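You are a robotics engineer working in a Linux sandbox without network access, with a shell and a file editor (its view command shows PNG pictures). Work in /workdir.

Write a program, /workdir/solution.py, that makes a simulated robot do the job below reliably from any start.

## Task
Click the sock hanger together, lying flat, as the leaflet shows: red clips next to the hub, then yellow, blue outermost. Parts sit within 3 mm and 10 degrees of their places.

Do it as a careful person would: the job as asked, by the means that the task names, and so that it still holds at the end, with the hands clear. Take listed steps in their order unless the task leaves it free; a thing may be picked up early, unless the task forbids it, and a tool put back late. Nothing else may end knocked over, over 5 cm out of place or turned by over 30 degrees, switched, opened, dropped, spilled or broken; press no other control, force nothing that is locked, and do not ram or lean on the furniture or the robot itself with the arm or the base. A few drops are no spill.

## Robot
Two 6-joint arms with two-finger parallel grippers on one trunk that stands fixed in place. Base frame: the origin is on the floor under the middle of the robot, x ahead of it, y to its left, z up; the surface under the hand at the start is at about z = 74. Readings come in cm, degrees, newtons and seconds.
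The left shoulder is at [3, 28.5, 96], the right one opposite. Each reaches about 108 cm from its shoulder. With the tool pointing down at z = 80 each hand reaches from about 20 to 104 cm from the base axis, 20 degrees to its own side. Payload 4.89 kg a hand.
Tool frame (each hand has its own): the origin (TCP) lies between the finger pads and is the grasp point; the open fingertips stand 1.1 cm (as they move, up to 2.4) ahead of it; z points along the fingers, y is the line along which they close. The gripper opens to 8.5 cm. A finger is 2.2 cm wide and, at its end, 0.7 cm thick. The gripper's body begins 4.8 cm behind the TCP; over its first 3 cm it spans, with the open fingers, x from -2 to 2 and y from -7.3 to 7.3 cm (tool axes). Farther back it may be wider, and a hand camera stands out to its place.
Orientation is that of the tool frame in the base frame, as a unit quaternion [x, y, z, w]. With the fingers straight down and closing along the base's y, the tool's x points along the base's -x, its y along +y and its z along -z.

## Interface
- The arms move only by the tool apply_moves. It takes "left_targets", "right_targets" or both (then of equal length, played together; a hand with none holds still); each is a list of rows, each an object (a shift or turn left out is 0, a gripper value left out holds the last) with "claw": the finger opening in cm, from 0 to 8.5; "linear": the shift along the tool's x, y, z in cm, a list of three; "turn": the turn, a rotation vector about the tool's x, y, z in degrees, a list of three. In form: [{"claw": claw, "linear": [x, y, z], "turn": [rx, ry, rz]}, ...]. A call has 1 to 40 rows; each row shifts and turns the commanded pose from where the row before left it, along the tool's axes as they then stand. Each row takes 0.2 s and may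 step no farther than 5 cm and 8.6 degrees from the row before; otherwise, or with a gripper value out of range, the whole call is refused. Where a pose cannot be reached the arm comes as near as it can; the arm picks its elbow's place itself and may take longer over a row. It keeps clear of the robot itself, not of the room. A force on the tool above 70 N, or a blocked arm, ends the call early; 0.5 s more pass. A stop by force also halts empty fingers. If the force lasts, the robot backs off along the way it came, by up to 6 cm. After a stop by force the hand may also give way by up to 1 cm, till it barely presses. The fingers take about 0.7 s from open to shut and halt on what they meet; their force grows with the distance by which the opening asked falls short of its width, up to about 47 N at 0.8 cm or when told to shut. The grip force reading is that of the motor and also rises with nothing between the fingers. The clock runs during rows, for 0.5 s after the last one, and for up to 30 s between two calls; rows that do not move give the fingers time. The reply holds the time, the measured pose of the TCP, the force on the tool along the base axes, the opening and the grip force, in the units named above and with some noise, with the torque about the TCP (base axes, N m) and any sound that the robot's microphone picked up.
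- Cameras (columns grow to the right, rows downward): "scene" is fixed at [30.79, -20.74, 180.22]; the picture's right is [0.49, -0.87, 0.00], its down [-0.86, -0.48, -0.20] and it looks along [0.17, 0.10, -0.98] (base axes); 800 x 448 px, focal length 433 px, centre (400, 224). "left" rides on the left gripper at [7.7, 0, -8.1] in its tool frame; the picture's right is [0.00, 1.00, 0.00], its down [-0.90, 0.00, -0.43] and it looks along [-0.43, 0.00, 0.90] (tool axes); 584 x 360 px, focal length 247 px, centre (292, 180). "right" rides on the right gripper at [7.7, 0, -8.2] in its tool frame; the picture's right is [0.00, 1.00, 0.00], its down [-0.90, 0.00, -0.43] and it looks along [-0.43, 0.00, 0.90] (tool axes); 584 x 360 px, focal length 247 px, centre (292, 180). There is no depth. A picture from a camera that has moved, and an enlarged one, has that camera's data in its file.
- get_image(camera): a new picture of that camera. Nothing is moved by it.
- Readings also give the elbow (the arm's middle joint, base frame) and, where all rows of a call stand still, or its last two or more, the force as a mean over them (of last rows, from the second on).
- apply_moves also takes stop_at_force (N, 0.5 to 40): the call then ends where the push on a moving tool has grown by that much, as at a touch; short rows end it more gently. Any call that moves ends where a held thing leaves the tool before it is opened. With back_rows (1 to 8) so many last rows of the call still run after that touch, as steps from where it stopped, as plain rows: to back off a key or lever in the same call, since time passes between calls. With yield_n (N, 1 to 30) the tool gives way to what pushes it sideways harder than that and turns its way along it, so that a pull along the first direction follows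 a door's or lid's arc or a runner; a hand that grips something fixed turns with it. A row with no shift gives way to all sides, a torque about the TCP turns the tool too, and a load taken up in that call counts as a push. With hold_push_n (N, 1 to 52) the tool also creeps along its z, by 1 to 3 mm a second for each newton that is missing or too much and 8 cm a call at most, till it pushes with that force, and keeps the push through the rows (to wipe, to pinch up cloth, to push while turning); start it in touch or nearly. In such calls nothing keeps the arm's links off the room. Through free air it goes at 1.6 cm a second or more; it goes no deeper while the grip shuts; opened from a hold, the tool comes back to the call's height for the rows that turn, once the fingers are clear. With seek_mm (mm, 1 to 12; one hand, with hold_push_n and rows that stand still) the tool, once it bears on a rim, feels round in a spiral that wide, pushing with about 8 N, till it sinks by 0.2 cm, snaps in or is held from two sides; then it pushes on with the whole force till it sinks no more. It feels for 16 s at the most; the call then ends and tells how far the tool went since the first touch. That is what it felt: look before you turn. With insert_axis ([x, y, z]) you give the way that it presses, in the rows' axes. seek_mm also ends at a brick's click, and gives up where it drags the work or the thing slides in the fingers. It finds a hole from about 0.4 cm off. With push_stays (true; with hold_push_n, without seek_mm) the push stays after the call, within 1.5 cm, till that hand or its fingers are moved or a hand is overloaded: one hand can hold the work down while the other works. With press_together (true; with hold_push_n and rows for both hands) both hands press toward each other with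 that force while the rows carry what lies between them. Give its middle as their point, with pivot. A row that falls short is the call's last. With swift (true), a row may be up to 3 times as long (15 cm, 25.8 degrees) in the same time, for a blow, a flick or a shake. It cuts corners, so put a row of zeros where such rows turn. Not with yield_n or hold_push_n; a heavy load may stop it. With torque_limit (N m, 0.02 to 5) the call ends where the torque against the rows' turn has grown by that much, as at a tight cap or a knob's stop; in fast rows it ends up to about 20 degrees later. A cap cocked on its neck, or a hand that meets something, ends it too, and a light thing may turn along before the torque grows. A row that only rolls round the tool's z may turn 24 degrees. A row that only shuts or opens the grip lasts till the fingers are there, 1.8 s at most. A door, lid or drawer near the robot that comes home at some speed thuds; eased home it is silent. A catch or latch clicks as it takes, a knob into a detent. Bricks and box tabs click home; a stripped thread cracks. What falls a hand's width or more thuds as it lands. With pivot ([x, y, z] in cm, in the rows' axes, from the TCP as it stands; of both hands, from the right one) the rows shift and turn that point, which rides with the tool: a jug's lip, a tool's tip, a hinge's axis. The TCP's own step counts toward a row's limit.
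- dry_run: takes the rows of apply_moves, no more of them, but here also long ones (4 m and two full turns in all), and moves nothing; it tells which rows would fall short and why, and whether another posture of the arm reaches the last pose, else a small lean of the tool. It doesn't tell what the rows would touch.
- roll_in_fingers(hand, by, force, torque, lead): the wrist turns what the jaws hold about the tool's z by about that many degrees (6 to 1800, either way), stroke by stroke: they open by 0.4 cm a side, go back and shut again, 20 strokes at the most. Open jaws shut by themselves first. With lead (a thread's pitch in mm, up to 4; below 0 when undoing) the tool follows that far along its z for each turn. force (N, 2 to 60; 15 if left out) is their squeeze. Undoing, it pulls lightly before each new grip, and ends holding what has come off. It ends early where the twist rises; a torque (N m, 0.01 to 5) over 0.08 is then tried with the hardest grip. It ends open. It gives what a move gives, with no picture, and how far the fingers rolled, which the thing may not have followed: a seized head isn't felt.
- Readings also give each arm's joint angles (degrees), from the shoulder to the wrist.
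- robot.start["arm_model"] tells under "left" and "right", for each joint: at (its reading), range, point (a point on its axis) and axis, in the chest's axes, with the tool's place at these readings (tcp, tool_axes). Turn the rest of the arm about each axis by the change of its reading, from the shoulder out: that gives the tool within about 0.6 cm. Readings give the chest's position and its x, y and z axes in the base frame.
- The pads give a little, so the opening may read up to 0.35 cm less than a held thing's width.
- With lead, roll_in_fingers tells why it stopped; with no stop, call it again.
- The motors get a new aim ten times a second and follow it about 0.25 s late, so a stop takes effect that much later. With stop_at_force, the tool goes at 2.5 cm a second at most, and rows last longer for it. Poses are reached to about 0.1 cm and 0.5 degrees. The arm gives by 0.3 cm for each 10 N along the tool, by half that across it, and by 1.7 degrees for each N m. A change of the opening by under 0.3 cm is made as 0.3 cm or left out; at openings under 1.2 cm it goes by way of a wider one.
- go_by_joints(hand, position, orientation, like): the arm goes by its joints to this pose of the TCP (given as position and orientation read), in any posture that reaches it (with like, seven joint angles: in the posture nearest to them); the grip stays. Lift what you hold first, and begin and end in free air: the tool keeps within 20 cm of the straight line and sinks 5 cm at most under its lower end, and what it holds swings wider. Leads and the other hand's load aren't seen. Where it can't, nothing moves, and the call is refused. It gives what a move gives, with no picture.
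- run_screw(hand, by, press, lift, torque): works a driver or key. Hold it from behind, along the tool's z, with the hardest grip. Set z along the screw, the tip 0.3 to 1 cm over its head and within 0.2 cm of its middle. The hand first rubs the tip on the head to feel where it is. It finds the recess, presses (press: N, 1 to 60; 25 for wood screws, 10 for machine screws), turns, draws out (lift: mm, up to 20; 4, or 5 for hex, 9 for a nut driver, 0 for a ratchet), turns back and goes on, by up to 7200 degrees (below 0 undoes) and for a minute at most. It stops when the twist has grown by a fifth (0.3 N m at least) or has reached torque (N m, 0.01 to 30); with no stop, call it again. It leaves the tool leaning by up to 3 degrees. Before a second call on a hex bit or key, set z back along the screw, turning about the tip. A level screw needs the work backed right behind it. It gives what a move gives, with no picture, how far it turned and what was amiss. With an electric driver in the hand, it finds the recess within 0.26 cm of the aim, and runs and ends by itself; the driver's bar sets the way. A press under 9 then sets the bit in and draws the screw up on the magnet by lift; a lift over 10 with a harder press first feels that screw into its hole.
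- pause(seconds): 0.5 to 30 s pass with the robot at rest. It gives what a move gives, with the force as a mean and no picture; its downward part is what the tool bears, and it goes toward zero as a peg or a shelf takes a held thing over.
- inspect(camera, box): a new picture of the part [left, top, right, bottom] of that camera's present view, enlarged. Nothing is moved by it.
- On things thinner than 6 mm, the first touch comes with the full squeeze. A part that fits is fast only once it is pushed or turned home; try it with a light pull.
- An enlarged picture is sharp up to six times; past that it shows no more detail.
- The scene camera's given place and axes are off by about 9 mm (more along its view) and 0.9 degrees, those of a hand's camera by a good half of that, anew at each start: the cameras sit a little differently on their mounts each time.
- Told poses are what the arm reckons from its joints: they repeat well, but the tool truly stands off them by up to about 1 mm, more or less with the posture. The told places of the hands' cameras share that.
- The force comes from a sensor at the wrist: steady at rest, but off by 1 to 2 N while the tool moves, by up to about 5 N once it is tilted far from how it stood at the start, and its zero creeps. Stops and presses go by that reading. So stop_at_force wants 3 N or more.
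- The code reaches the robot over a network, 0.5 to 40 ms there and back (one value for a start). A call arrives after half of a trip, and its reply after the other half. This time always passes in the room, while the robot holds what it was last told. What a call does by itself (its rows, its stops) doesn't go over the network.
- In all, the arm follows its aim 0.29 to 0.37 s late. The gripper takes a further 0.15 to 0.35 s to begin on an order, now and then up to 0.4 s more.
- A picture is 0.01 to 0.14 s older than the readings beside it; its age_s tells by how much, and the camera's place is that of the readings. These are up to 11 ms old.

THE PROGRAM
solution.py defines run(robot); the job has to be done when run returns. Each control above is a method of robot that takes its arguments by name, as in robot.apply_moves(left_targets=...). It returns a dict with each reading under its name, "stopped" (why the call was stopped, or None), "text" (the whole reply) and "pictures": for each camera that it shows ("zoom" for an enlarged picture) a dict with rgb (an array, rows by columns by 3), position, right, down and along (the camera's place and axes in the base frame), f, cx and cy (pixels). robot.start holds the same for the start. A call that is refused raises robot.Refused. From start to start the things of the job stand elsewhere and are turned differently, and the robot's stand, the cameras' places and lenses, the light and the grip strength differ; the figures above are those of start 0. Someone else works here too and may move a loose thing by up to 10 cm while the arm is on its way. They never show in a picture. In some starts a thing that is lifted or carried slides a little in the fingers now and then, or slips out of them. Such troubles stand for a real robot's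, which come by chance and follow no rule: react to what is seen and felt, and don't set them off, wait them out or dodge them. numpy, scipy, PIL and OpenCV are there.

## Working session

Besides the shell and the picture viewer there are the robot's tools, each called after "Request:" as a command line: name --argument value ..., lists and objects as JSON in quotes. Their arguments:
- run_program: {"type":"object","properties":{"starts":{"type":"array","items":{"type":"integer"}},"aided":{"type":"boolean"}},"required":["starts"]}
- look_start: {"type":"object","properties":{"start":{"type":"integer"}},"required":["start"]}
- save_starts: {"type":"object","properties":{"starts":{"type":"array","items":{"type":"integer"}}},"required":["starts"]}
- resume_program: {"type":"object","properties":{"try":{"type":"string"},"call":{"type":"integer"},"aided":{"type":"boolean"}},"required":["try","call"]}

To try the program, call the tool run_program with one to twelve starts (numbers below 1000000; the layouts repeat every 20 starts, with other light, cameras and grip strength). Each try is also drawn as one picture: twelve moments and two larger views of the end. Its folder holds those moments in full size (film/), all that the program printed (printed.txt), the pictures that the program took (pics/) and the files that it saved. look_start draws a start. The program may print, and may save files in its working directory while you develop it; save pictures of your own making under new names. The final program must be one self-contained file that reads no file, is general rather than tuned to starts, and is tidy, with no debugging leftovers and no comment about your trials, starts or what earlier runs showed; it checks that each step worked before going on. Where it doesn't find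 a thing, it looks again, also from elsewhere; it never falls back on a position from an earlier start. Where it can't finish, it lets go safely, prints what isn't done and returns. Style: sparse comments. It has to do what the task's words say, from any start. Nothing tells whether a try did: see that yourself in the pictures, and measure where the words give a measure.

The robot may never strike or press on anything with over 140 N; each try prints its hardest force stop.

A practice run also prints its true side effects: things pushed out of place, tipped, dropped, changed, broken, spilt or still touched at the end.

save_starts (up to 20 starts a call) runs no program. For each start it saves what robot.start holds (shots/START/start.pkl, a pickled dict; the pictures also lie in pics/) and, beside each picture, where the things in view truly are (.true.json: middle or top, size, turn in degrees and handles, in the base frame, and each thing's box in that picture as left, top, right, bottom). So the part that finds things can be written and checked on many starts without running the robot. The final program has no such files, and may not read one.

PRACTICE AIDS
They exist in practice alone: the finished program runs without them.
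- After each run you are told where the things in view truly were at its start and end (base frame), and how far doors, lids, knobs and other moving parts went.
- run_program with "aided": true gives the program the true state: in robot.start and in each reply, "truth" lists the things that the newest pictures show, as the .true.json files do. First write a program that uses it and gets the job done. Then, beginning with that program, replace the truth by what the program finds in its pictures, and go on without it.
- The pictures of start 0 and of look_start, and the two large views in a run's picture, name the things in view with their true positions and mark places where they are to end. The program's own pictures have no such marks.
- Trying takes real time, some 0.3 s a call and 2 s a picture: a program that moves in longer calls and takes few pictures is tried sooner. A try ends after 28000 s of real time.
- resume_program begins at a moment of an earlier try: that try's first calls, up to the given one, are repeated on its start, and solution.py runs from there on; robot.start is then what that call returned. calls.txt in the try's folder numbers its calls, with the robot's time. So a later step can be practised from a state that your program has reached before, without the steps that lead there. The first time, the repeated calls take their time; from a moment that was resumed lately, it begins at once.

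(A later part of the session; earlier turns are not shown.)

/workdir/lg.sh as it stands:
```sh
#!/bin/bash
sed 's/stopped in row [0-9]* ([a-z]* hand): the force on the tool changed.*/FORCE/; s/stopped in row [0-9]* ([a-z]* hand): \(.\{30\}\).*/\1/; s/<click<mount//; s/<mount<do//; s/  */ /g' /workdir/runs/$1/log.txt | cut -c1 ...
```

Request:
run_program --starts '[402,401,409,15,19,22,24,27,7,331]'

```text
start 402: the program ran to its end; ended at 511 s after 305 calls; force stops 0; side effects: none; picture: runs/024_start402/film.png
truly, at the start (base frame, cm): hanger hub middle [49.7, 11.0, 75.0], turned -77.0 degrees; left hanger arm middle [45.2, 45.7, 75.2], turned 2.0 degrees; right hanger arm middle [44.9, 40.3, 75.2], turned 2.0 degrees; hanger hook middle [51.3, 34.6, 75.2], turned -88.0 degrees; hub cover middle [37.8, 34.3, 75.0], turned -88.0 degrees; red sock clip middle [52.7, -19.3, 75.1], turned -93.0 degrees; yellow sock clip middle [39.2, -29.0, 75.1], turned -93.0 degrees; blue sock clip middle [39.5, -23.8, 75.1], turned -93.0 degrees; red sock clip middle [52.2, -29.7, 75.1], turned -93.0 degrees; yellow sock clip middle [39.7, -18.6, 75.1], turned -93.0 degrees; blue sock clip middle [52.5, -24.5, 75.1], turned -93.0 degrees; sock hanger leaflet middle [75.6, 6.3, 87.3], turned -81.0 degrees; grey clip tray middle [44.7, -24.1, 74.5], turned -93.0 degrees; grey arm tray middle [45.2, 39.7, 74.5], turned -88.0 degrees
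truly, at the end (base frame, cm): hanger hub middle [46.7, 9.3, 75.1], turned -76.0 degrees; left hanger arm middle [44.1, 18.3, 74.7], turned -75.0 degrees; right hanger arm middle [48.8, 0.1, 74.7], turned -76.0 degrees; hanger hook middle [53.3, 10.9, 74.7], turned -76.0 degrees; hub cover middle [46.7, 9.3, 76.0], turned -90.0 degrees; red sock clip middle [44.7, 1.4, 74.6], turned -74.0 degrees; yellow sock clip middle [40.0, 19.5, 74.6], turned -75.0 degrees; blue sock clip middle [38.9, 23.9, 74.6], turned -75.0 degrees; red sock clip middle [41.1, 15.2, 74.6], turned -75.0 degrees; yellow sock clip middle [45.8, -2.9, 74.6], turned -76.0 degrees; blue sock clip middle [47.0, -7.3, 74.6], turned -75.0 degrees; grey arm tray middle [45.2, 39.7, 74.5], turned -88.0 degrees; grey clip tray middle [44.7, -24.1, 74.5], turned -93.0 degrees
Trying again: the hook slipped out
Trying again: the cover slipped out
The hanger is clicked together.

start 401: the program ran to its end; ended at 477 s after 306 calls; force stops 0; side effects: none; picture: runs/024_start401/film.png
truly, at the start (base frame, cm): hanger hub middle [63.8, 1.7, 75.0], turned -75.0 degrees; left hanger arm middle [63.1, 35.9, 75.2], turned -6.0 degrees; right hanger arm middle [62.1, 30.5, 75.2], turned -6.0 degrees; hanger hook middle [67.6, 24.0, 75.2], turned -96.0 degrees; hub cover middle [54.2, 25.6, 75.0], turned -96.0 degrees; red sock clip middle [69.4, -27.9, 75.1], turned -95.0 degrees; yellow sock clip middle [55.5, -37.0, 75.1], turned -95.0 degrees; blue sock clip middle [55.9, -31.9, 75.1], turned -95.0 degrees; red sock clip middle [68.4, -38.2, 75.1], turned -95.0 degrees; yellow sock clip middle [56.4, -26.7, 75.1], turned -95.0 degrees; blue sock clip middle [68.9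, -33.1, 75.1], turned -95.0 degrees; grey clip tray middle [61.2, -32.3, 74.5], turned -95.0 degrees; grey arm tray middle [62.3, 30.0, 74.5], turned -96.0 degrees
truly, at the end (base frame, cm): hanger hub middle [63.5, 0.5, 75.1], turned -60.0 degrees; left hanger arm middle [58.6, 8.5, 74.7], turned -60.0 degrees; right hanger arm middle [68.0, -7.8, 74.7], turned -60.0 degrees; hanger hook middle [69.5, 3.9, 74.7], turned -60.0 degrees; hub cover middle [63.5, 0.5, 76.0], turned -104.0 degrees; red sock clip middle [63.7, -7.6, 74.6], turned -61.0 degrees; yellow sock clip middle [54.4, 8.6, 74.6], turned -60.0 degrees; blue sock clip middle [52.1, 12.5, 74.6], turned -60.0 degrees; red sock clip middle [56.6, 4.7, 74.6], turned -60.0 degrees; yellow sock clip middle [65.9, -11.5, 74.6], turned -61.0 degrees; blue sock clip middle [68.1, -15.4, 74.6], turned -61.0 degrees; grey clip tray middle [61.2, -32.3, 74.5], turned -95.0 degrees; grey arm tray middle [62.3, 30.0, 74.5], turned -96.0 degrees
Trying again: the yellow clip of the left arm is not where it was
The hanger is clicked together.

start 409: the program ran to its end; ended at 449 s after 270 calls; force stops 0; side effects: none; picture: runs/024_start409/film.png
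truly, at the start (base frame, cm): hanger hub middle [64.1, -2.0, 75.0], turned -94.0 degrees; left hanger arm middle [61.6, 36.1, 75.2], turned 12.0 degrees; right hanger arm middle [62.3, 30.8, 75.2], turned 12.0 degrees; hanger hook middle [69.5, 26.3, 75.2], turned -78.0 degrees; hub cover middle [56.3, 23.7, 75.0], turned -78.0 degrees; red sock clip middle [68.1, -28.4, 75.1], turned -88.0 degrees; yellow sock clip middle [55.5, -39.2, 75.1], turned -88.0 degrees; blue sock clip middle [55.3, -34.0, 75.1], turned -88.0 degrees; red sock clip middle [68.5, -38.8, 75.1], turned -88.0 degrees; yellow sock clip middle [55.1, -28.8, 75.1], turned -88.0 degrees; blue sock clip middle [68.3, -33.6, 75.1], turned -88.0 degrees; grey clip tray middle [60.6, -33.9, 74.5], turned -88.0 degrees; grey arm tray middle [62.6, 30.3, 74.5], turned -78.0 degrees
truly, at the end (base frame, cm): hanger hub middle [63.5, -4.1, 75.1], turned -119.0 degrees; left hanger arm middle [68.0, 4.2, 74.7], turned -120.0 degrees; right hanger arm middle [58.7, -12.1, 74.7], turned -119.0 degrees; hanger hook middle [69.5, -7.4, 74.7], turned -120.0 degrees; hub cover middle [63.5, -4.1, 76.0], turned -105.0 degrees; red sock clip middle [56.7, -8.3, 74.6], turned -120.0 degrees; yellow sock clip middle [65.9, 7.9, 74.6], turned -119.0 degrees; blue sock clip middle [68.1, 11.8, 74.6], turned -119.0 degrees; red sock clip middle [63.7, 4.0, 74.6], turned -119.0 degrees; yellow sock clip middle [54.5, -12.3, 74.6], turned -120.0 degrees; blue sock clip middle [52.2, -16.2, 74.6], turned -119.0 degrees; grey clip tray middle [60.6, -33.9, 74.5], turned -88.0 degrees; grey arm tray middle [62.6, 30.3, 74.5], turned -78.0 degrees
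The hanger is clicked together.

start 15: the program ran to its end; ended at 704 s after 405 calls; force stops 0; side effects: none; picture: runs/024_start15/film.png
truly, at the start (base frame, cm): hanger hub middle [47.1, -0.5, 75.0], turned -83.0 degrees; left hanger arm middle [45.8, 36.3, 75.2], turned 2.0 degrees; right hanger arm middle [45.6, 30.9, 75.2], turned 2.0 degrees; hanger hook middle [51.9, 25.2, 75.2], turned -88.0 degrees; hub cover middle [38.4, 24.9, 75.0], turned -88.0 degrees; red sock clip middle [55.7, -26.3, 75.1], turned -86.0 degrees; yellow sock clip middle [43.5, -37.6, 75.1], turned -86.0 degrees; blue sock clip middle [43.1, -32.4, 75.1], turned -86.0 degrees; red sock clip middle [56.5, -36.6, 75.1], turned -86.0 degrees; yellow sock clip middle [42.7, -27.2, 75.1], turned -86.0 degrees; blue sock clip middle [56.1, -31.4, 75.1], turned -86.0 degrees; grey arm tray middle [45.8, 30.3, 74.5], turned -88.0 degrees; sock hanger leaflet middle [77.7, -9.2, 87.3], turned -84.0 degrees; grey clip tray middle [48.4, -32.0, 74.5], turned -86.0 degrees
truly, at the end (base frame, cm): hanger hub middle [47.2, -0.4, 75.1], turned -83.0 degrees; left hanger arm middle [45.9, 8.9, 74.7], turned -83.0 degrees; right hanger arm middle [48.1, -9.8, 74.7], turned -83.0 degrees; hanger hook middle [54.0, 0.3, 74.7], turned -84.0 degrees; hub cover middle [47.2, -0.4, 76.0], turned -84.0 degrees; red sock clip middle [44.2, -7.9, 74.6], turned -84.0 degrees; yellow sock clip middle [42.1, 10.6, 74.6], turned -84.0 degrees; blue sock clip middle [41.5, 15.1, 74.6], turned -83.0 degrees; red sock clip middle [42.6, 6.2, 74.6], turned -83.0 degrees; yellow sock clip middle [44.7, -12.4, 74.6], turned -83.0 degrees; blue sock clip middle [45.3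, -16.9, 74.6], turned -83.0 degrees; grey clip tray middle [48.4, -32.0, 74.5], turned -86.0 degrees; grey arm tray middle [45.8, 30.3, 74.5], turned -88.0 degrees
Trying again: the right arm slipped out
Trying again: the left arm slipped out
Trying again: the hook slipped out
Trying again: the cover slipped out
Trying again: the red clip of the left arm slipped out
Trying again: the yellow clip of the left arm slipped out
Trying again: the yellow clip of the left arm is not where it was
Trying again: the blue clip of the right arm slipped out
Trying again: the blue clip of the left arm slipped out
Trying again: the blue clip of the left arm did not click
The hanger is clicked together.

start 19: the program ran to its end; ended at 960 s after 468 calls; force stops 0; side effects: none; picture: runs/024_start19/film.png
truly, at the start (base frame, cm): hanger hub middle [67.2, 5.4, 75.0], turned -76.0 degrees; left hanger arm middle [60.6, 45.6, 75.2], turned -3.0 degrees; right hanger arm middle [59.9, 40.2, 75.2], turned -3.0 degrees; hanger hook middle [65.7, 34.1, 75.2], turned -93.0 degrees; hub cover middle [55.2, 33.6, 75.0], turned 154.0 degrees; red sock clip middle [68.3, -17.8, 75.1], turned -89.0 degrees; yellow sock clip middle [55.6, -28.4, 75.1], turned -89.0 degrees; blue sock clip middle [55.4, -23.2, 75.1], turned -89.0 degrees; red sock clip middle [68.6, -28.1, 75.1], turned -89.0 degrees; yellow sock clip middle [55.3, -18.0, 75.1], turned -89.0 degrees; blue sock clip middle [68.4, -22.9, 75.1], turned -89.0 degrees; grey clip tray middle [60.7, -23.1, 74.5], turned -89.0 degrees; grey arm tray middle [60.0, 39.7, 74.5], turned -93.0 degrees; sock hanger leaflet middle [90.8, 8.5, 87.3], turned -77.0 degrees
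truly, at the end (base frame, cm): hanger hub middle [63.7, 8.9, 75.1], turned -50.0 degrees; left hanger arm middle [60.6, 45.6, 75.2], turned -3.0 degrees; right hanger arm middle [68.8, 22.8, 74.7], turned 2.0 degrees; hanger hook middle [65.7, 34.1, 75.2], turned -93.0 degrees; hub cover middle [55.2, 33.6, 75.0], turned 154.0 degrees; red sock clip middle [68.3, -17.8, 75.1], turned -89.0 degrees; yellow sock clip middle [55.6, -28.4, 75.1], turned -89.0 degrees; blue sock clip middle [55.4, -23.2, 75.1], turned -89.0 degrees; red sock clip middle [68.6, -28.1, 75.1], turned -89.0 degrees; yellow sock clip middle [55.3, -18.0, 75.1], turned -89.0 degrees; blue sock clip middle [68.4, -22.9, 75.1], turned -89.0 degrees; grey arm tray middle [60.0, 39.7, 74.5], turned -93.0 degrees; grey clip tray middle [60.7, -23.1, 74.5], turned -89.0 degrees
Trying again: the right arm slipped out
Trying again: the right arm needs another grip
Trying again: the right arm needs another grip
Trying again: the right arm needs another grip
Trying again: the right arm needs another grip
Trying again: the right arm needs another grip
Trying again: the right arm needs another grip
Trying again: the right arm needs another grip
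Trying again: the right arm needs another grip
Trying again: the right arm needs another grip
Trying again: the right arm needs another grip
Trying again: the right arm needs another grip
Trying again: the right arm needs another grip
Trying again: the right arm needs another grip
Trying again: the right arm needs another grip
Trying again: the right arm needs another grip
Trying again: the right arm needs another grip
Trying again: the right arm needs another grip
Trying again: the right arm needs another grip
Trying again: the right arm needs another grip
Trying again: the right arm needs another grip
Trying again: the right arm needs another grip
Trying again: the right arm needs another grip
Stopped: the right arm needs another grip
Not clicked on: right arm, left arm, hook, cover, red clip of the right arm, red clip of the left arm, yellow clip of the right arm, yellow clip of the left arm, blue clip of the right arm, blue clip of the left arm

start 22: the program ran to its end; ended at 642 s after 374 calls; force stops 0; side effects: none; picture: runs/024_start22/film.png
truly, at the start (base frame, cm): hanger hub middle [49.7, 11.0, 75.0], turned -77.0 degrees; left hanger arm middle [45.2, 45.7, 75.2], turned 2.0 degrees; right hanger arm middle [44.9, 40.3, 75.2], turned 2.0 degrees; hanger hook middle [51.3, 34.6, 75.2], turned -88.0 degrees; hub cover middle [37.8, 34.3, 75.0], turned -88.0 degrees; red sock clip middle [52.7, -19.3, 75.1], turned -93.0 degrees; yellow sock clip middle [39.2, -29.0, 75.1], turned -93.0 degrees; blue sock clip middle [39.5, -23.8, 75.1], turned -93.0 degrees; red sock clip middle [52.2, -29.7, 75.1], turned -93.0 degrees; yellow sock clip middle [39.7, -18.6, 75.1], turned -93.0 degrees; blue sock clip middle [52.5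, -24.5, 75.1], turned -93.0 degrees; grey clip tray middle [44.7, -24.1, 74.5], turned -93.0 degrees; grey arm tray middle [45.2, 39.7, 74.5], turned -88.0 degrees; sock hanger leaflet middle [75.6, 6.3, 87.3], turned -81.0 degrees
truly, at the end (base frame, cm): hanger hub middle [48.0, 11.0, 75.1], turned -62.0 degrees; left hanger arm middle [43.2, 19.1, 74.7], turned -61.0 degrees; right hanger arm middle [52.2, 2.6, 74.7], turned -62.0 degrees; hanger hook middle [54.0, 14.2, 74.7], turned -62.0 degrees; hub cover middle [48.0, 11.0, 76.0], turned -114.0 degrees; red sock clip middle [47.9, 2.9, 74.6], turned -62.0 degrees; yellow sock clip middle [39.0, 19.3, 74.6], turned -61.0 degrees; blue sock clip middle [36.8, 23.2, 74.7], turned -60.0 degrees; red sock clip middle [41.2, 15.3, 74.6], turned -60.0 degrees; yellow sock clip middle [50.1, -1.1, 74.6], turned -62.0 degrees; blue sock clip middle [52.2, -5.0, 74.6], turned -62.0 degrees; grey arm tray middle [45.2, 39.7, 74.5], turned -88.0 degrees; grey clip tray middle [44.7, -24.1, 74.5], turned -93.0 degrees
Trying again: the right arm slipped out
Trying again: the left arm slipped out
Trying again: the hook slipped out
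Trying again: the cover slipped out
Trying again: the red clip of the right arm slipped out
Trying again: the yellow clip of the right arm slipped out
Trying again: the yellow clip of the left arm slipped out
The hanger is clicked together.

start 24: the program ran to its end; ended at 1274 s after 678 calls; force stops 1, the hardest at 126 N; side effects: none; picture: runs/024_start24/film.png
truly, at the start (base frame, cm): hanger hub middle [63.5, 6.3, 75.0], turned -87.0 degrees; left hanger arm middle [65.5, 46.2, 75.2], turned -2.0 degrees; right hanger arm middle [65.0, 40.8, 75.2], turned -2.0 degrees; hanger hook middle [71.0, 34.8, 75.2], turned -92.0 degrees; hub cover middle [57.5, 35.2, 75.0], turned -92.0 degrees; red sock clip middle [69.7, -17.9, 75.1], turned -92.0 degrees; yellow sock clip middle [56.3, -27.7, 75.1], turned -92.0 degrees; blue sock clip middle [56.5, -22.5, 75.1], turned -92.0 degrees; red sock clip middle [69.3, -28.3, 75.1], turned -92.0 degrees; yellow sock clip middle [56.8, -17.3, 75.1], turned -92.0 degrees; blue sock clip middle [69.5, -23.1, 75.1], turned -92.0 degrees; grey clip tray middle [61.8, -22.7, 74.5], turned -92.0 degrees; grey arm tray middle [65.2, 40.2, 74.5], turned -92.0 degrees
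truly, at the end (base frame, cm): hanger hub middle [61.2, 8.3, 75.1], turned -73.0 degrees; left hanger arm middle [58.2, 17.2, 74.7], turned -73.0 degrees; right hanger arm middle [63.6, -0.8, 74.7], turned -73.0 degrees; hanger hook middle [67.7, 10.3, 74.7], turned -73.0 degrees; hub cover middle [61.2, 8.3, 76.0], turned -178.0 degrees; red sock clip middle [59.5, 0.4, 74.6], turned -73.0 degrees; yellow sock clip middle [60.8, -3.9, 74.6], turned -74.0 degrees; blue sock clip middle [62.1, -8.2, 74.6], turned -73.0 degrees; red sock clip middle [55.4, 14.0, 74.6], turned -73.0 degrees; yellow sock clip middle [54.1, 18.3, 74.6], turned -73.0 degrees; blue sock clip middle [56.8, 27.6, 74.6], turned 121.0 degrees; grey arm tray middle [65.2, 40.2, 74.5], turned -92.0 degrees
Trying again: the right arm slipped out
Trying again: the left arm slipped out
Trying again: the hook slipped out
Trying again: the cover slipped out
Trying again: the red clip of the right arm slipped out
Trying again: the red clip of the left arm slipped out
Trying again: the yellow clip of the left arm slipped out
Trying again: the fingers did not get the yellow clip of the left arm
Trying again: the fingers did not get the yellow clip of the left arm
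Trying again: the yellow clip of the left arm needs another grip
Trying again: the blue clip of the right arm slipped out
Trying again: the blue clip of the right arm needs another grip
Trying again: the blue clip of the left arm slipped out
Trying again: the fingers did not get the blue clip of the left arm
Trying again: the fingers did not get the blue clip of the left arm
Trying again: the fingers did not get the blue clip of the left arm
Trying again: the fingers did not get the blue clip of the left arm
Trying again: the blue clip of the left arm had to be drawn clear
Trying again: the blue clip of the left arm is not on its seat
Trying again: the fingers did not get the blue clip of the left arm
Trying again: the fingers did not get the blue clip of the left arm
Trying again: the fingers did not get the blue clip of the left arm
Trying again: the fingers did not get the blue clip of the left arm
Trying again: the blue clip of the left arm had to be drawn clear
Trying again: the hub is not where it was
Trying again: the blue clip of the left arm is not where it was
Trying again: the fingers did not get the blue clip of the left arm
Trying again: the fingers did not get the blue clip of the left arm
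Trying again: the fingers did not get the blue clip of the left arm
Trying again: the fingers did not get the blue clip of the left arm
Trying again: the blue clip of the left arm is not where it was
Trying again: the fingers did not get the blue clip of the left arm
Trying again: the fingers did not get the blue clip of the left arm
Trying again: the fingers did not get the blue clip of the left arm
Trying again: the fingers did not get the blue clip of the left arm
Stopped: the fingers did not get the blue clip of the left arm
Not clicked on: blue clip of the left arm

start 27: the program ran to its end; ended at 720 s after 383 calls; force stops 0; side effects: none; picture: runs/024_start27/film.png
truly, at the start (base frame, cm): hanger hub middle [46.9, 2.3, 75.0], turned -110.0 degrees; left hanger arm middle [45.3, 41.2, 75.2], turned -3.0 degrees; right hanger arm middle [44.7, 35.8, 75.2], turned -3.0 degrees; hanger hook middle [50.5, 29.6, 75.2], turned -93.0 degrees; hub cover middle [37.1, 30.4, 75.0], turned -93.0 degrees; red sock clip middle [55.8, -21.5, 75.1], turned -82.0 degrees; yellow sock clip middle [44.3, -33.6, 75.1], turned -82.0 degrees; blue sock clip middle [43.6, -28.4, 75.1], turned -82.0 degrees; red sock clip middle [57.2, -31.8, 75.1], turned -82.0 degrees; yellow sock clip middle [42.9, -23.3, 75.1], turned -82.0 degrees; blue sock clip middle [56.5, -26.7, 75.1], turned -82.0 degrees; sock hanger leaflet middle [71.3, 7.4, 87.3], turned -89.0 degrees; grey clip tray middle [48.8, -27.7, 74.5], turned -82.0 degrees; grey arm tray middle [44.8, 35.2, 74.5], turned -93.0 degrees
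truly, at the end (base frame, cm): hanger hub middle [44.1, 2.5, 75.1], turned -110.0 degrees; left hanger arm middle [47.0, 11.5, 74.7], turned -110.0 degrees; right hanger arm middle [40.7, -6.2, 74.7], turned -110.0 degrees; hanger hook middle [50.5, 0.3, 74.7], turned -109.0 degrees; hub cover middle [44.1, 2.5, 76.0], turned 124.0 degrees; red sock clip middle [38.0, -2.8, 74.6], turned -110.0 degrees; yellow sock clip middle [44.4, 14.8, 74.6], turned -110.0 degrees; blue sock clip middle [45.9, 19.0, 74.6], turned -110.0 degrees; red sock clip middle [42.8, 10.6, 74.6], turned -110.0 degrees; yellow sock clip middle [36.5, -7.1, 74.6], turned -110.0 degrees; blue sock clip middle [35.0, -11.3, 74.6], turned -110.0 degrees; grey arm tray middle [44.8, 35.2, 74.5], turned -93.0 degrees; grey clip tray middle [48.8, -27.7, 74.5], turned -82.0 degrees
Trying again: the right arm slipped out
Trying again: the left arm slipped out
Trying again: the hook slipped out
Trying again: the cover slipped out
Trying again: the yellow clip of the right arm slipped out
Trying again: the yellow clip of the right arm needs another grip
Trying again: the yellow clip of the left arm slipped out
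Trying again: the blue clip of the right arm slipped out
The hanger is clicked together.

start 7: the program ran to its end; ended at 746 s after 397 calls; force stops 0; side effects: none; picture: runs/024_start7/film.png
truly, at the start (base frame, cm): hanger hub middle [46.9, 2.3, 75.0], turned -110.0 degrees; left hanger arm middle [45.3, 41.2, 75.2], turned -3.0 degrees; right hanger arm middle [44.7, 35.8, 75.2], turned -3.0 degrees; hanger hook middle [50.5, 29.6, 75.2], turned -93.0 degrees; hub cover middle [37.1, 30.4, 75.0], turned -93.0 degrees; red sock clip middle [55.8, -21.5, 75.1], turned -82.0 degrees; yellow sock clip middle [44.3, -33.6, 75.1], turned -82.0 degrees; blue sock clip middle [43.6, -28.4, 75.1], turned -82.0 degrees; red sock clip middle [57.2, -31.8, 75.1], turned -82.0 degrees; yellow sock clip middle [42.9, -23.3, 75.1], turned -82.0 degrees; blue sock clip middle [56.5, -26.7, 75.1], turned -82.0 degrees; sock hanger leaflet middle [71.3, 7.4, 87.3], turned -89.0 degrees; grey clip tray middle [48.8, -27.7, 74.5], turned -82.0 degrees; grey arm tray middle [44.8, 35.2, 74.5], turned -93.0 degrees
truly, at the end (base frame, cm): hanger hub middle [42.3, 6.7, 75.1], turned -88.0 degrees; left hanger arm middle [41.7, 16.1, 74.7], turned -88.0 degrees; right hanger arm middle [42.4, -2.7, 74.7], turned -88.0 degrees; hanger hook middle [49.2, 7.0, 74.7], turned -88.0 degrees; hub cover middle [42.3, 6.7, 76.0], turned 172.0 degrees; red sock clip middle [38.7, -0.5, 74.6], turned -88.0 degrees; yellow sock clip middle [38.9, -5.0, 74.6], turned -88.0 degrees; blue sock clip middle [37.9, 22.7, 74.6], turned -88.0 degrees; red sock clip middle [38.2, 13.7, 74.6], turned -88.0 degrees; yellow sock clip middle [38.0, 18.2, 74.6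], turned -88.0 degrees; blue sock clip middle [39.0, -9.5, 74.6], turned -88.0 degrees; grey arm tray middle [44.8, 35.2, 74.5], turned -93.0 degrees; grey clip tray middle [48.8, -27.7, 74.5], turned -82.0 degrees
Trying again: the hub is not where it was
Trying again: the hub is not where it was
Trying again: the hub is not where it was
Trying again: the yellow clip of the left arm slipped out
Trying again: the fingers did not get the yellow clip of the left arm
Trying again: the hub is not where it was
The hanger is clicked together.

start 331: the program ran to its end; ended at 479 s after 279 calls; force stops 0; side effects: none; picture: runs/024_start331/film.png
truly, at the start (base frame, cm): hanger hub middle [58.0, -7.5, 75.0], turned -103.0 degrees; left hanger arm middle [57.7, 31.2, 75.2], turned 1.0 degrees; right hanger arm middle [57.4, 25.7, 75.2], turned 1.0 degrees; hanger hook middle [63.7, 20.0, 75.2], turned -89.0 degrees; hub cover middle [49.0, 18.7, 75.0], turned -160.0 degrees; red sock clip middle [65.0, -31.6, 75.1], turned -81.0 degrees; yellow sock clip middle [53.9, -43.9, 75.1], turned -81.0 degrees; blue sock clip middle [53.1, -38.8, 75.1], turned -81.0 degrees; red sock clip middle [66.7, -41.8, 75.1], turned -81.0 degrees; yellow sock clip middle [52.2, -33.7, 75.1], turned -81.0 degrees; blue sock clip middle [65.9, -36.7, 75.1], turned -81.0 degrees; grey arm tray middle [57.6, 25.2, 74.5], turned -89.0 degrees; grey clip tray middle [58.3, -37.9, 74.5], turned -81.0 degrees; sock hanger leaflet middle [86.8, 0.4, 87.3], turned -82.0 degrees
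truly, at the end (base frame, cm): hanger hub middle [58.4, -7.3, 75.1], turned -104.0 degrees; left hanger arm middle [60.4, 1.9, 74.7], turned -104.0 degrees; right hanger arm middle [55.9, -16.4, 74.7], turned -104.0 degrees; hanger hook middle [65.0, -9.0, 74.7], turned -104.0 degrees; hub cover middle [58.4, -7.3, 76.0], turned 86.0 degrees; red sock clip middle [52.9, -13.2, 74.6], turned -105.0 degrees; yellow sock clip middle [57.4, 4.9, 74.6], turned -104.0 degrees; blue sock clip middle [50.8, -22.0, 74.6], turned -105.0 degrees; red sock clip middle [56.3, 0.5, 74.6], turned -104.0 degrees; yellow sock clip middle [51.8, -17.7, 74.6], turned -104.0 degrees; blue sock clip middle [58.5, 9.2, 74.6], turned -104.0 degrees; grey clip tray middle [58.3, -37.9, 74.5], turned -81.0 degrees; grey arm tray middle [57.6, 25.2, 74.5], turned -89.0 degrees
Trying again: the red clip of the left arm slipped out
Trying again: the fingers did not get the red clip of the left arm
The hanger is clicked together.
```

```bash
cd /workdir; W=165 ./lg.sh 024_start19 | grep -v "calibrate" | sed -n '/SABOTAGE/,$p' | head -75
```

```text
SABOTAGE dropped right arm at 0.39
 t154 l let_go<keep_hold<thread [57.52 25.77 82.66] yaw -29 miss [ 0. 0. -0.01] F [ 0.3 -0.2 -0.3] w 3.32 
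 t156 l move<let_go<keep_hold [57.52 25.8 88.56] yaw -29 miss [ 0. 0.03 -0.11] F [-0.2 0.1 -0.3] w 3.32 
>>> Trying again: the right arm slipped out
 t158 l move<travel<search [59.59 22.67 89.94] yaw 0 miss [-0.01 0.06 -0.02] F [ 0. 0.2 -0.4] w 8.53 
 ov090 recognise right arm score 0.45 n 402 moved [-0.03 -0.10 -0.73 | 0.9 -1.7 -4.6] at [57.16 26.84 73.53] yaw -37.4 tilt 1.9
 ov091 recognise right arm score 0.45 n 402 moved [-0.03 -0.10 -0.73 | 0.9 -1.7 -4.6] at [57.16 26.84 73.53] yaw -37.4 tilt 1.9
 ov092 recognise right arm score 0.52 n 402 moved [-0.08 -0.02 -0.86 | 0.8 -1.0 -3.9] at [57.29 26.85 73.27] yaw -36.6 tilt 5.7
 ov093 recognise right arm score 0.38 n 377 moved [0.32 -0.23 0.30 | 4.7 0.4 -0.3] at [57.38 26.54 75.81] yaw -33.3 tilt 6.9
 ov094 recognise right arm score 0.40 n 382 moved [-0.34 0.45 -0.60 | -0.8 -2.5 -2.1] at [56.94 27.06 73.9 ] yaw -34.4 tilt 21.0
 ov095 recognise right arm score 0.46 n 382 moved [-0.47 0.63 -0.36 | -0.8 2.5 -2.7] at [57.08 27.27 73.9 ] yaw -36.7 tilt 20.8
 ov096 recognise right arm score 0.32 n 365 moved [-0.01 -0.13 -0.49 | -1.5 -0.6 -0.1] at [56.88 26.49 75.49] yaw -31.8 tilt 21.8
 ov097 recognise right arm score 0.35 n 322 moved [-0.10 -0.29 -0.20 | -0.8 -0.9 -4.1] at [57.17 26.98 74.51] yaw -37.0 tilt 19.2
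 ov098 recognise right arm score 0.50 n 335 moved [-0.05 0.18 0.43 | -5.7 1.1 -3.7] at [57.36 27.12 75.13] yaw -35.6 tilt 14.7
 ov099 recognise right arm score 0.39 n 438 moved [-0.37 -0.14 1.06 | 11.1 -0.1 -0.6] at [56.83 26.85 77.06] yaw -34.7 tilt 31.4
 ov100 recognise right arm score 0.40 n 340 moved [13.52 -0.48 0.30 | 2.7 -177.5 2.3] at [68.26 19.05 75.84] yaw 143.1 tilt 88.5
 ov101 recognise right arm score 0.33 n 349 moved [13.49 1.02 0.38 | 10.3 -174.4 -0.3] at [68.35 19.09 75.53] yaw 139.8 tilt 90.3
 ov102 recognise right arm score 0.41 n 317 moved [-0.56 0.05 0.86 | -4.4 -0.1 2.2] at [56.73 27.14 76.61] yaw -25.3 tilt 94.4
 ov103 recognise right arm score 0.89 n 246 moved [-0.08 -0.40 0.32 | 0.5 0.1 2.5] at [57.12 26.86 75.33] yaw -48.1 tilt 179.5
 ov104 recognise right arm score 0.89 n 246 moved [-0.08 -0.40 0.42 | 0.4 -4.5 2.5] at [57.13 26.87 75.32] yaw -58.4 tilt 179.5
 ov105 recognise right arm score 0.89 n 248 moved [-0.06 -0.30 1.27 | 1.0 3.7 2.1] at [57.07 26.79 75.62] yaw 61.8 tilt 178.7
 ov106 mirrored left arm score 0.46 n 258 moved [0.90 -0.02 0.02 | 0.1 -0.5 -0.3] at [69.8 17.94 75.33] yaw 35.5 tilt 179.2
 t164 l move<travel<pick [63.2 22.87 82.82] yaw -35 miss [-0.01 0.01 -0.03] F [-0.4 0. 0.3] w 4.09 
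 ov107 measure right arm score 0.26 n 302 moved [0.01 -0.02 -0.00 | -0.0 -0.0 5.1] at [57.1 26.84 74.46] yaw -43.1 tilt 0.0
 ov108 measure right arm score 0.23 n 285 moved [0.03 -0.03 0.00 | -0.0 -0.0 3.0] at [57.1 26.82 73.96] yaw -45.1 tilt 0.0
 ov109 measure right arm score 1.00 n 229 moved [0.02 0.01 0.04 | 0.9 0.0 -0.0] at [57.12 26.84 75.33] yaw -41.1 tilt 178.6
 t166 l move<pick<click [63.16 22.84 78.74] yaw -35 miss [ 0. 0.04 -0.03] F [-0.3 0. 0.2] w 4.09 
 t168 l feel<pick<click [63.21 22.84 76.84] yaw -35 miss [ 0.02 0. -0.03] F [-0.3 -0.1 -0.1] w 4.09 
 t170 l grip<pick<click [63.21 22.84 76.85] yaw -35 miss [ 0.02 0. -0.02] F [-0.2 -0.1 0.4] w 2.67 
 ov110 pick held right arm score 1.00 n 42 moved [0.00 0.03 0.01 | -0.0 -0.2 -0.0]
 t175 l move<carry<put_down [69.32 19.68 84.52] yaw -0 miss [ 0. -0.02 -0.01] F [-5.7 -2. -3.4] w 2.67 
 t181 l feel<put_down<put_aside [69.34 19.83 77.84] yaw -0 miss [ 0.02 0.14 -0. ] F [-5. -2.1 -3.2] w 2.67 
 t182 l let_go<put_down<put_aside [69.35 19.83 77.84] yaw -0 miss [0.01 0. 0. ] F [-5.1 -2.3 -2.9] w 3.69 
 t186 l move<let_go<put_down [69.35 19.76 83.92] yaw -0 miss [ 0.01 -0.07 0.08] F [ 0.1 0. -0.3] w 3.69 
>>> Trying again: the right arm needs another grip
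 t188 l move<travel<search [66.33 21.81 89.92] yaw -0 miss [-0. -0.06 -0.04] F [-0.2 -0.2 -0.3] w 8.49 
 ov111 recognise right arm score 0.48 n 339 moved [0.05 -0.59 -0.72 | 2.0 -1.6 0.9] at [61.5 22.66 73.54] yaw 0.9 tilt 2.6
 ov112 recognise right arm score 0.48 n 339 moved [0.05 -0.59 -0.72 | 2.0 -1.6 0.9] at [61.5 22.66 73.54] yaw 0.9 tilt 2.6
 ov113 recognise right arm score 0.44 n 355 moved [-0.03 -0.64 -0.44 | 0.5 0.5 -1.7] at [61.54 22.61 73.68] yaw -1.7 tilt 4.1
 ov114 recognise right arm score 0.31 n 352 moved [-0.08 -0.83 -0.26 | -1.2 -0.7 3.3] at [61.32 22.42 75.29] yaw 3.4 tilt 4.1
 ov115 recognise right arm score 0.42 n 392 moved [-0.08 -0.52 -0.09 | 8.9 0.1 0.6] at [61.37 22.48 74.72] yaw 0.6 tilt 11.1
 ov116 recognise right arm score 0.42 n 377 moved [-0.06 -0.57 0.03 | 8.6 1.1 0.9] at [61.46 22.47 74.71] yaw 0.2 tilt 11.9
 ov117 recognise right arm score 0.36 n 403 moved [-0.26 -0.74 0.65 | 4.7 2.0 0.8] at [61.22 22.52 76.79] yaw 1.1 tilt 16.7
 ov118 recognise right arm score 0.44 n 416 moved [-0.15 -0.04 0.96 | 6.1 -0.2 0.9] at [61.3 23.11 75.69] yaw 0.9 tilt 26.1
 ov119 recognise right arm score 0.40 n 410 moved [-0.61 -0.09 0.81 | 6.1 1.9 -0.1] at [60.86 23.11 75.35] yaw 1.3 tilt 26.2
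 ov120 recognise right arm score 0.45 n 412 moved [-0.25 -0.30 0.32 | 7.2 -2.2 1.9] at [61.2 23.08 76.3 ] yaw 0.4 tilt 27.3
 ov121 recognise right arm score 0.32 n 244 moved [-0.50 1.04 0.99 | 1.9 -1.3 17.1] at [60.95 23.29 74.32] yaw 18.0 tilt 87.9
 ov122 recognise right arm score 0.32 n 310 moved [-0.63 -0.16 0.60 | -4.2 -0.3 1.3] at [60.86 22.9 75.56] yaw -3.3 tilt 94.2
 ov123 recognise right arm score 0.33 n 245 moved [0.84 0.54 0.87 | -1.1 0.3 -0.2] at [62.25 23.17 76.01] yaw 4.2 tilt 91.1
 ov124 recognise right arm score 0.94 n 234 moved [0.02 0.16 0.24 | 1.7 -0.4 -0.7] at [61.47 22.59 75.42] yaw 24.7 tilt 178.2
 ov125 recognise right arm score 0.95 n 150 moved [0.00 0.14 0.44 | 0.2 -2.3 -0.3] at [61.45 22.61 75.31] yaw -171.4 tilt 177.6
 ov126 recognise right arm score 0.94 n 234 moved [0.03 0.17 1.26 | 1.4 3.6 -0.7] at [61.46 22.58 75.63] yaw 74.5 tilt 178.2
 ov127 mirrored left arm score 0.60 n 245 moved [0.37 -0.00 -0.04 | 0.3 -0.1 -0.0] at [76.44 22.76 75.36] yaw 27.9 tilt 177.9
 t193 l move<travel<pick [68.76 22.9 82.93] yaw 1 miss [-0.01 0.01 0.06] F [ 0. 0.1 -0.5] w 4.12 
 ov128 measure right arm score 0.23 n 284 moved [-0.70 -0.34 -0.00 | -0.0 -0.0 -2.8] at [60.97 21.99 74.46] yaw 21.8 tilt 0.0
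 ov129 measure right arm score 0.22 n 304 moved [-0.06 -0.46 -0.00 | 0.0 0.1 -3.5] at [61.6 22.15 73.95] yaw 21.2 tilt 0.1
 ov130 measure right arm score 1.00 n 229 moved [0.02 -0.01 0.13 | -0.1 0.5 0.0] at [61.49 22.6 75.31] yaw -12.0 tilt 178.4
 t195 l move<pick<click [68.75 22.84 78.83] yaw 1 miss [ 0.01 -0. 0.04] F [ 0. -0.4 -0.2] w 4.12 
 t197 l feel<pick<click [68.74 22.87 76.91] yaw 1 miss [-0. -0.03 0.02] F [-0.1 0. -0.1] w 4.12 
 t199 l grip<pick<click [68.75 22.87 76.92] yaw 1 miss [ 0.01 -0.03 0.03] F [-0.1 -0.2 0.4] w 2.73 
 ov131 pick held right arm score 1.00 n 43 moved [-0.00 -0.01 0.01 | -0.0 -0.3 -0.0]
 t204 l move<carry<put_down [69.33 19.62 84.54] yaw 0 miss [ 0.02 -0.02 -0.02] F [-5.4 -2.3 -3.6] w 2.67 
 t209 l feel<put_down<put_aside [69.35 19.6 77.95] yaw 0 miss [ 0.04 -0.03 0.08] F [-5.1 -2.4 -3.1] w 2.67 
 t211 l let_go<put_down<put_aside [69.35 19.6 77.95] yaw 0 miss [0. 0. 0.] F [-5.5 -2.2 -2.6] w 3.63 
 t215 l move<let_go<put_down [69.3 19.55 83.98] yaw 0 miss [-0.05 -0.05 0.03] F [-0.3 -0.2 -0.5] w 3.63 
>>> Trying again: the right arm needs another grip
 t217 l move<travel<search [66.29 21.66 89.96] yaw 0 miss [-0.04 -0.04 0. ] F [ 0. -0.2 -0.2] w 8.53 
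 ov132 recognise right arm score 0.48 n 339 moved [0.05 -0.40 -0.70 | 2.9 -1.6 0.4] at [61.5 22.6 73.56] yaw 0.4 tilt 3.4
 ov133 recognise right arm score 0.48 n 339 moved [0.05 -0.40 -0.70 | 2.9 -1.6 0.4] at [61.5 22.6 73.56] yaw 0.4 tilt 3.4
 ov134 recognise right arm score 0.49 n 331 moved [0.04 -0.59 -0.43 | -4.6 -2.5 0.3] at [61.61 22.41 73.7 ] yaw 0.1 tilt 8.5
 ov135 recognise right arm score 0.31 n 352 moved [-0.08 -0.67 -0.30 | -1.4 -0.9 2.8] at [61.32 22.33 75.25] yaw 2.8 tilt 4.0
 ov136 recognise right arm score 0.46 n 392 moved [-0.05 -0.31 -0.12 | 9.4 -0.4 -0.2] at [61.4 22.41 74.62] yaw -0.1 tilt 10.6
 ov137 recognise right arm score 0.47 n 391 moved [-0.03 -0.33 -0.05 | 9.2 0.4 0.0] at [61.5 22.41 74.56] yaw -0.5 tilt 11.6
 ov138 recognise right arm score 0.41 n 392 moved [-0.85 -0.48 0.51 | 5.8 -1.0 -0.9] at [60.62 22.47 76.61] yaw -0.1 tilt 14.7
 ov139 recognise right arm score 0.46 n 410 moved [-0.14 0.13 0.88 | 6.6 -0.4 0.3] at [61.31 23.04 75.68] yaw 0.2 tilt 26.6
```

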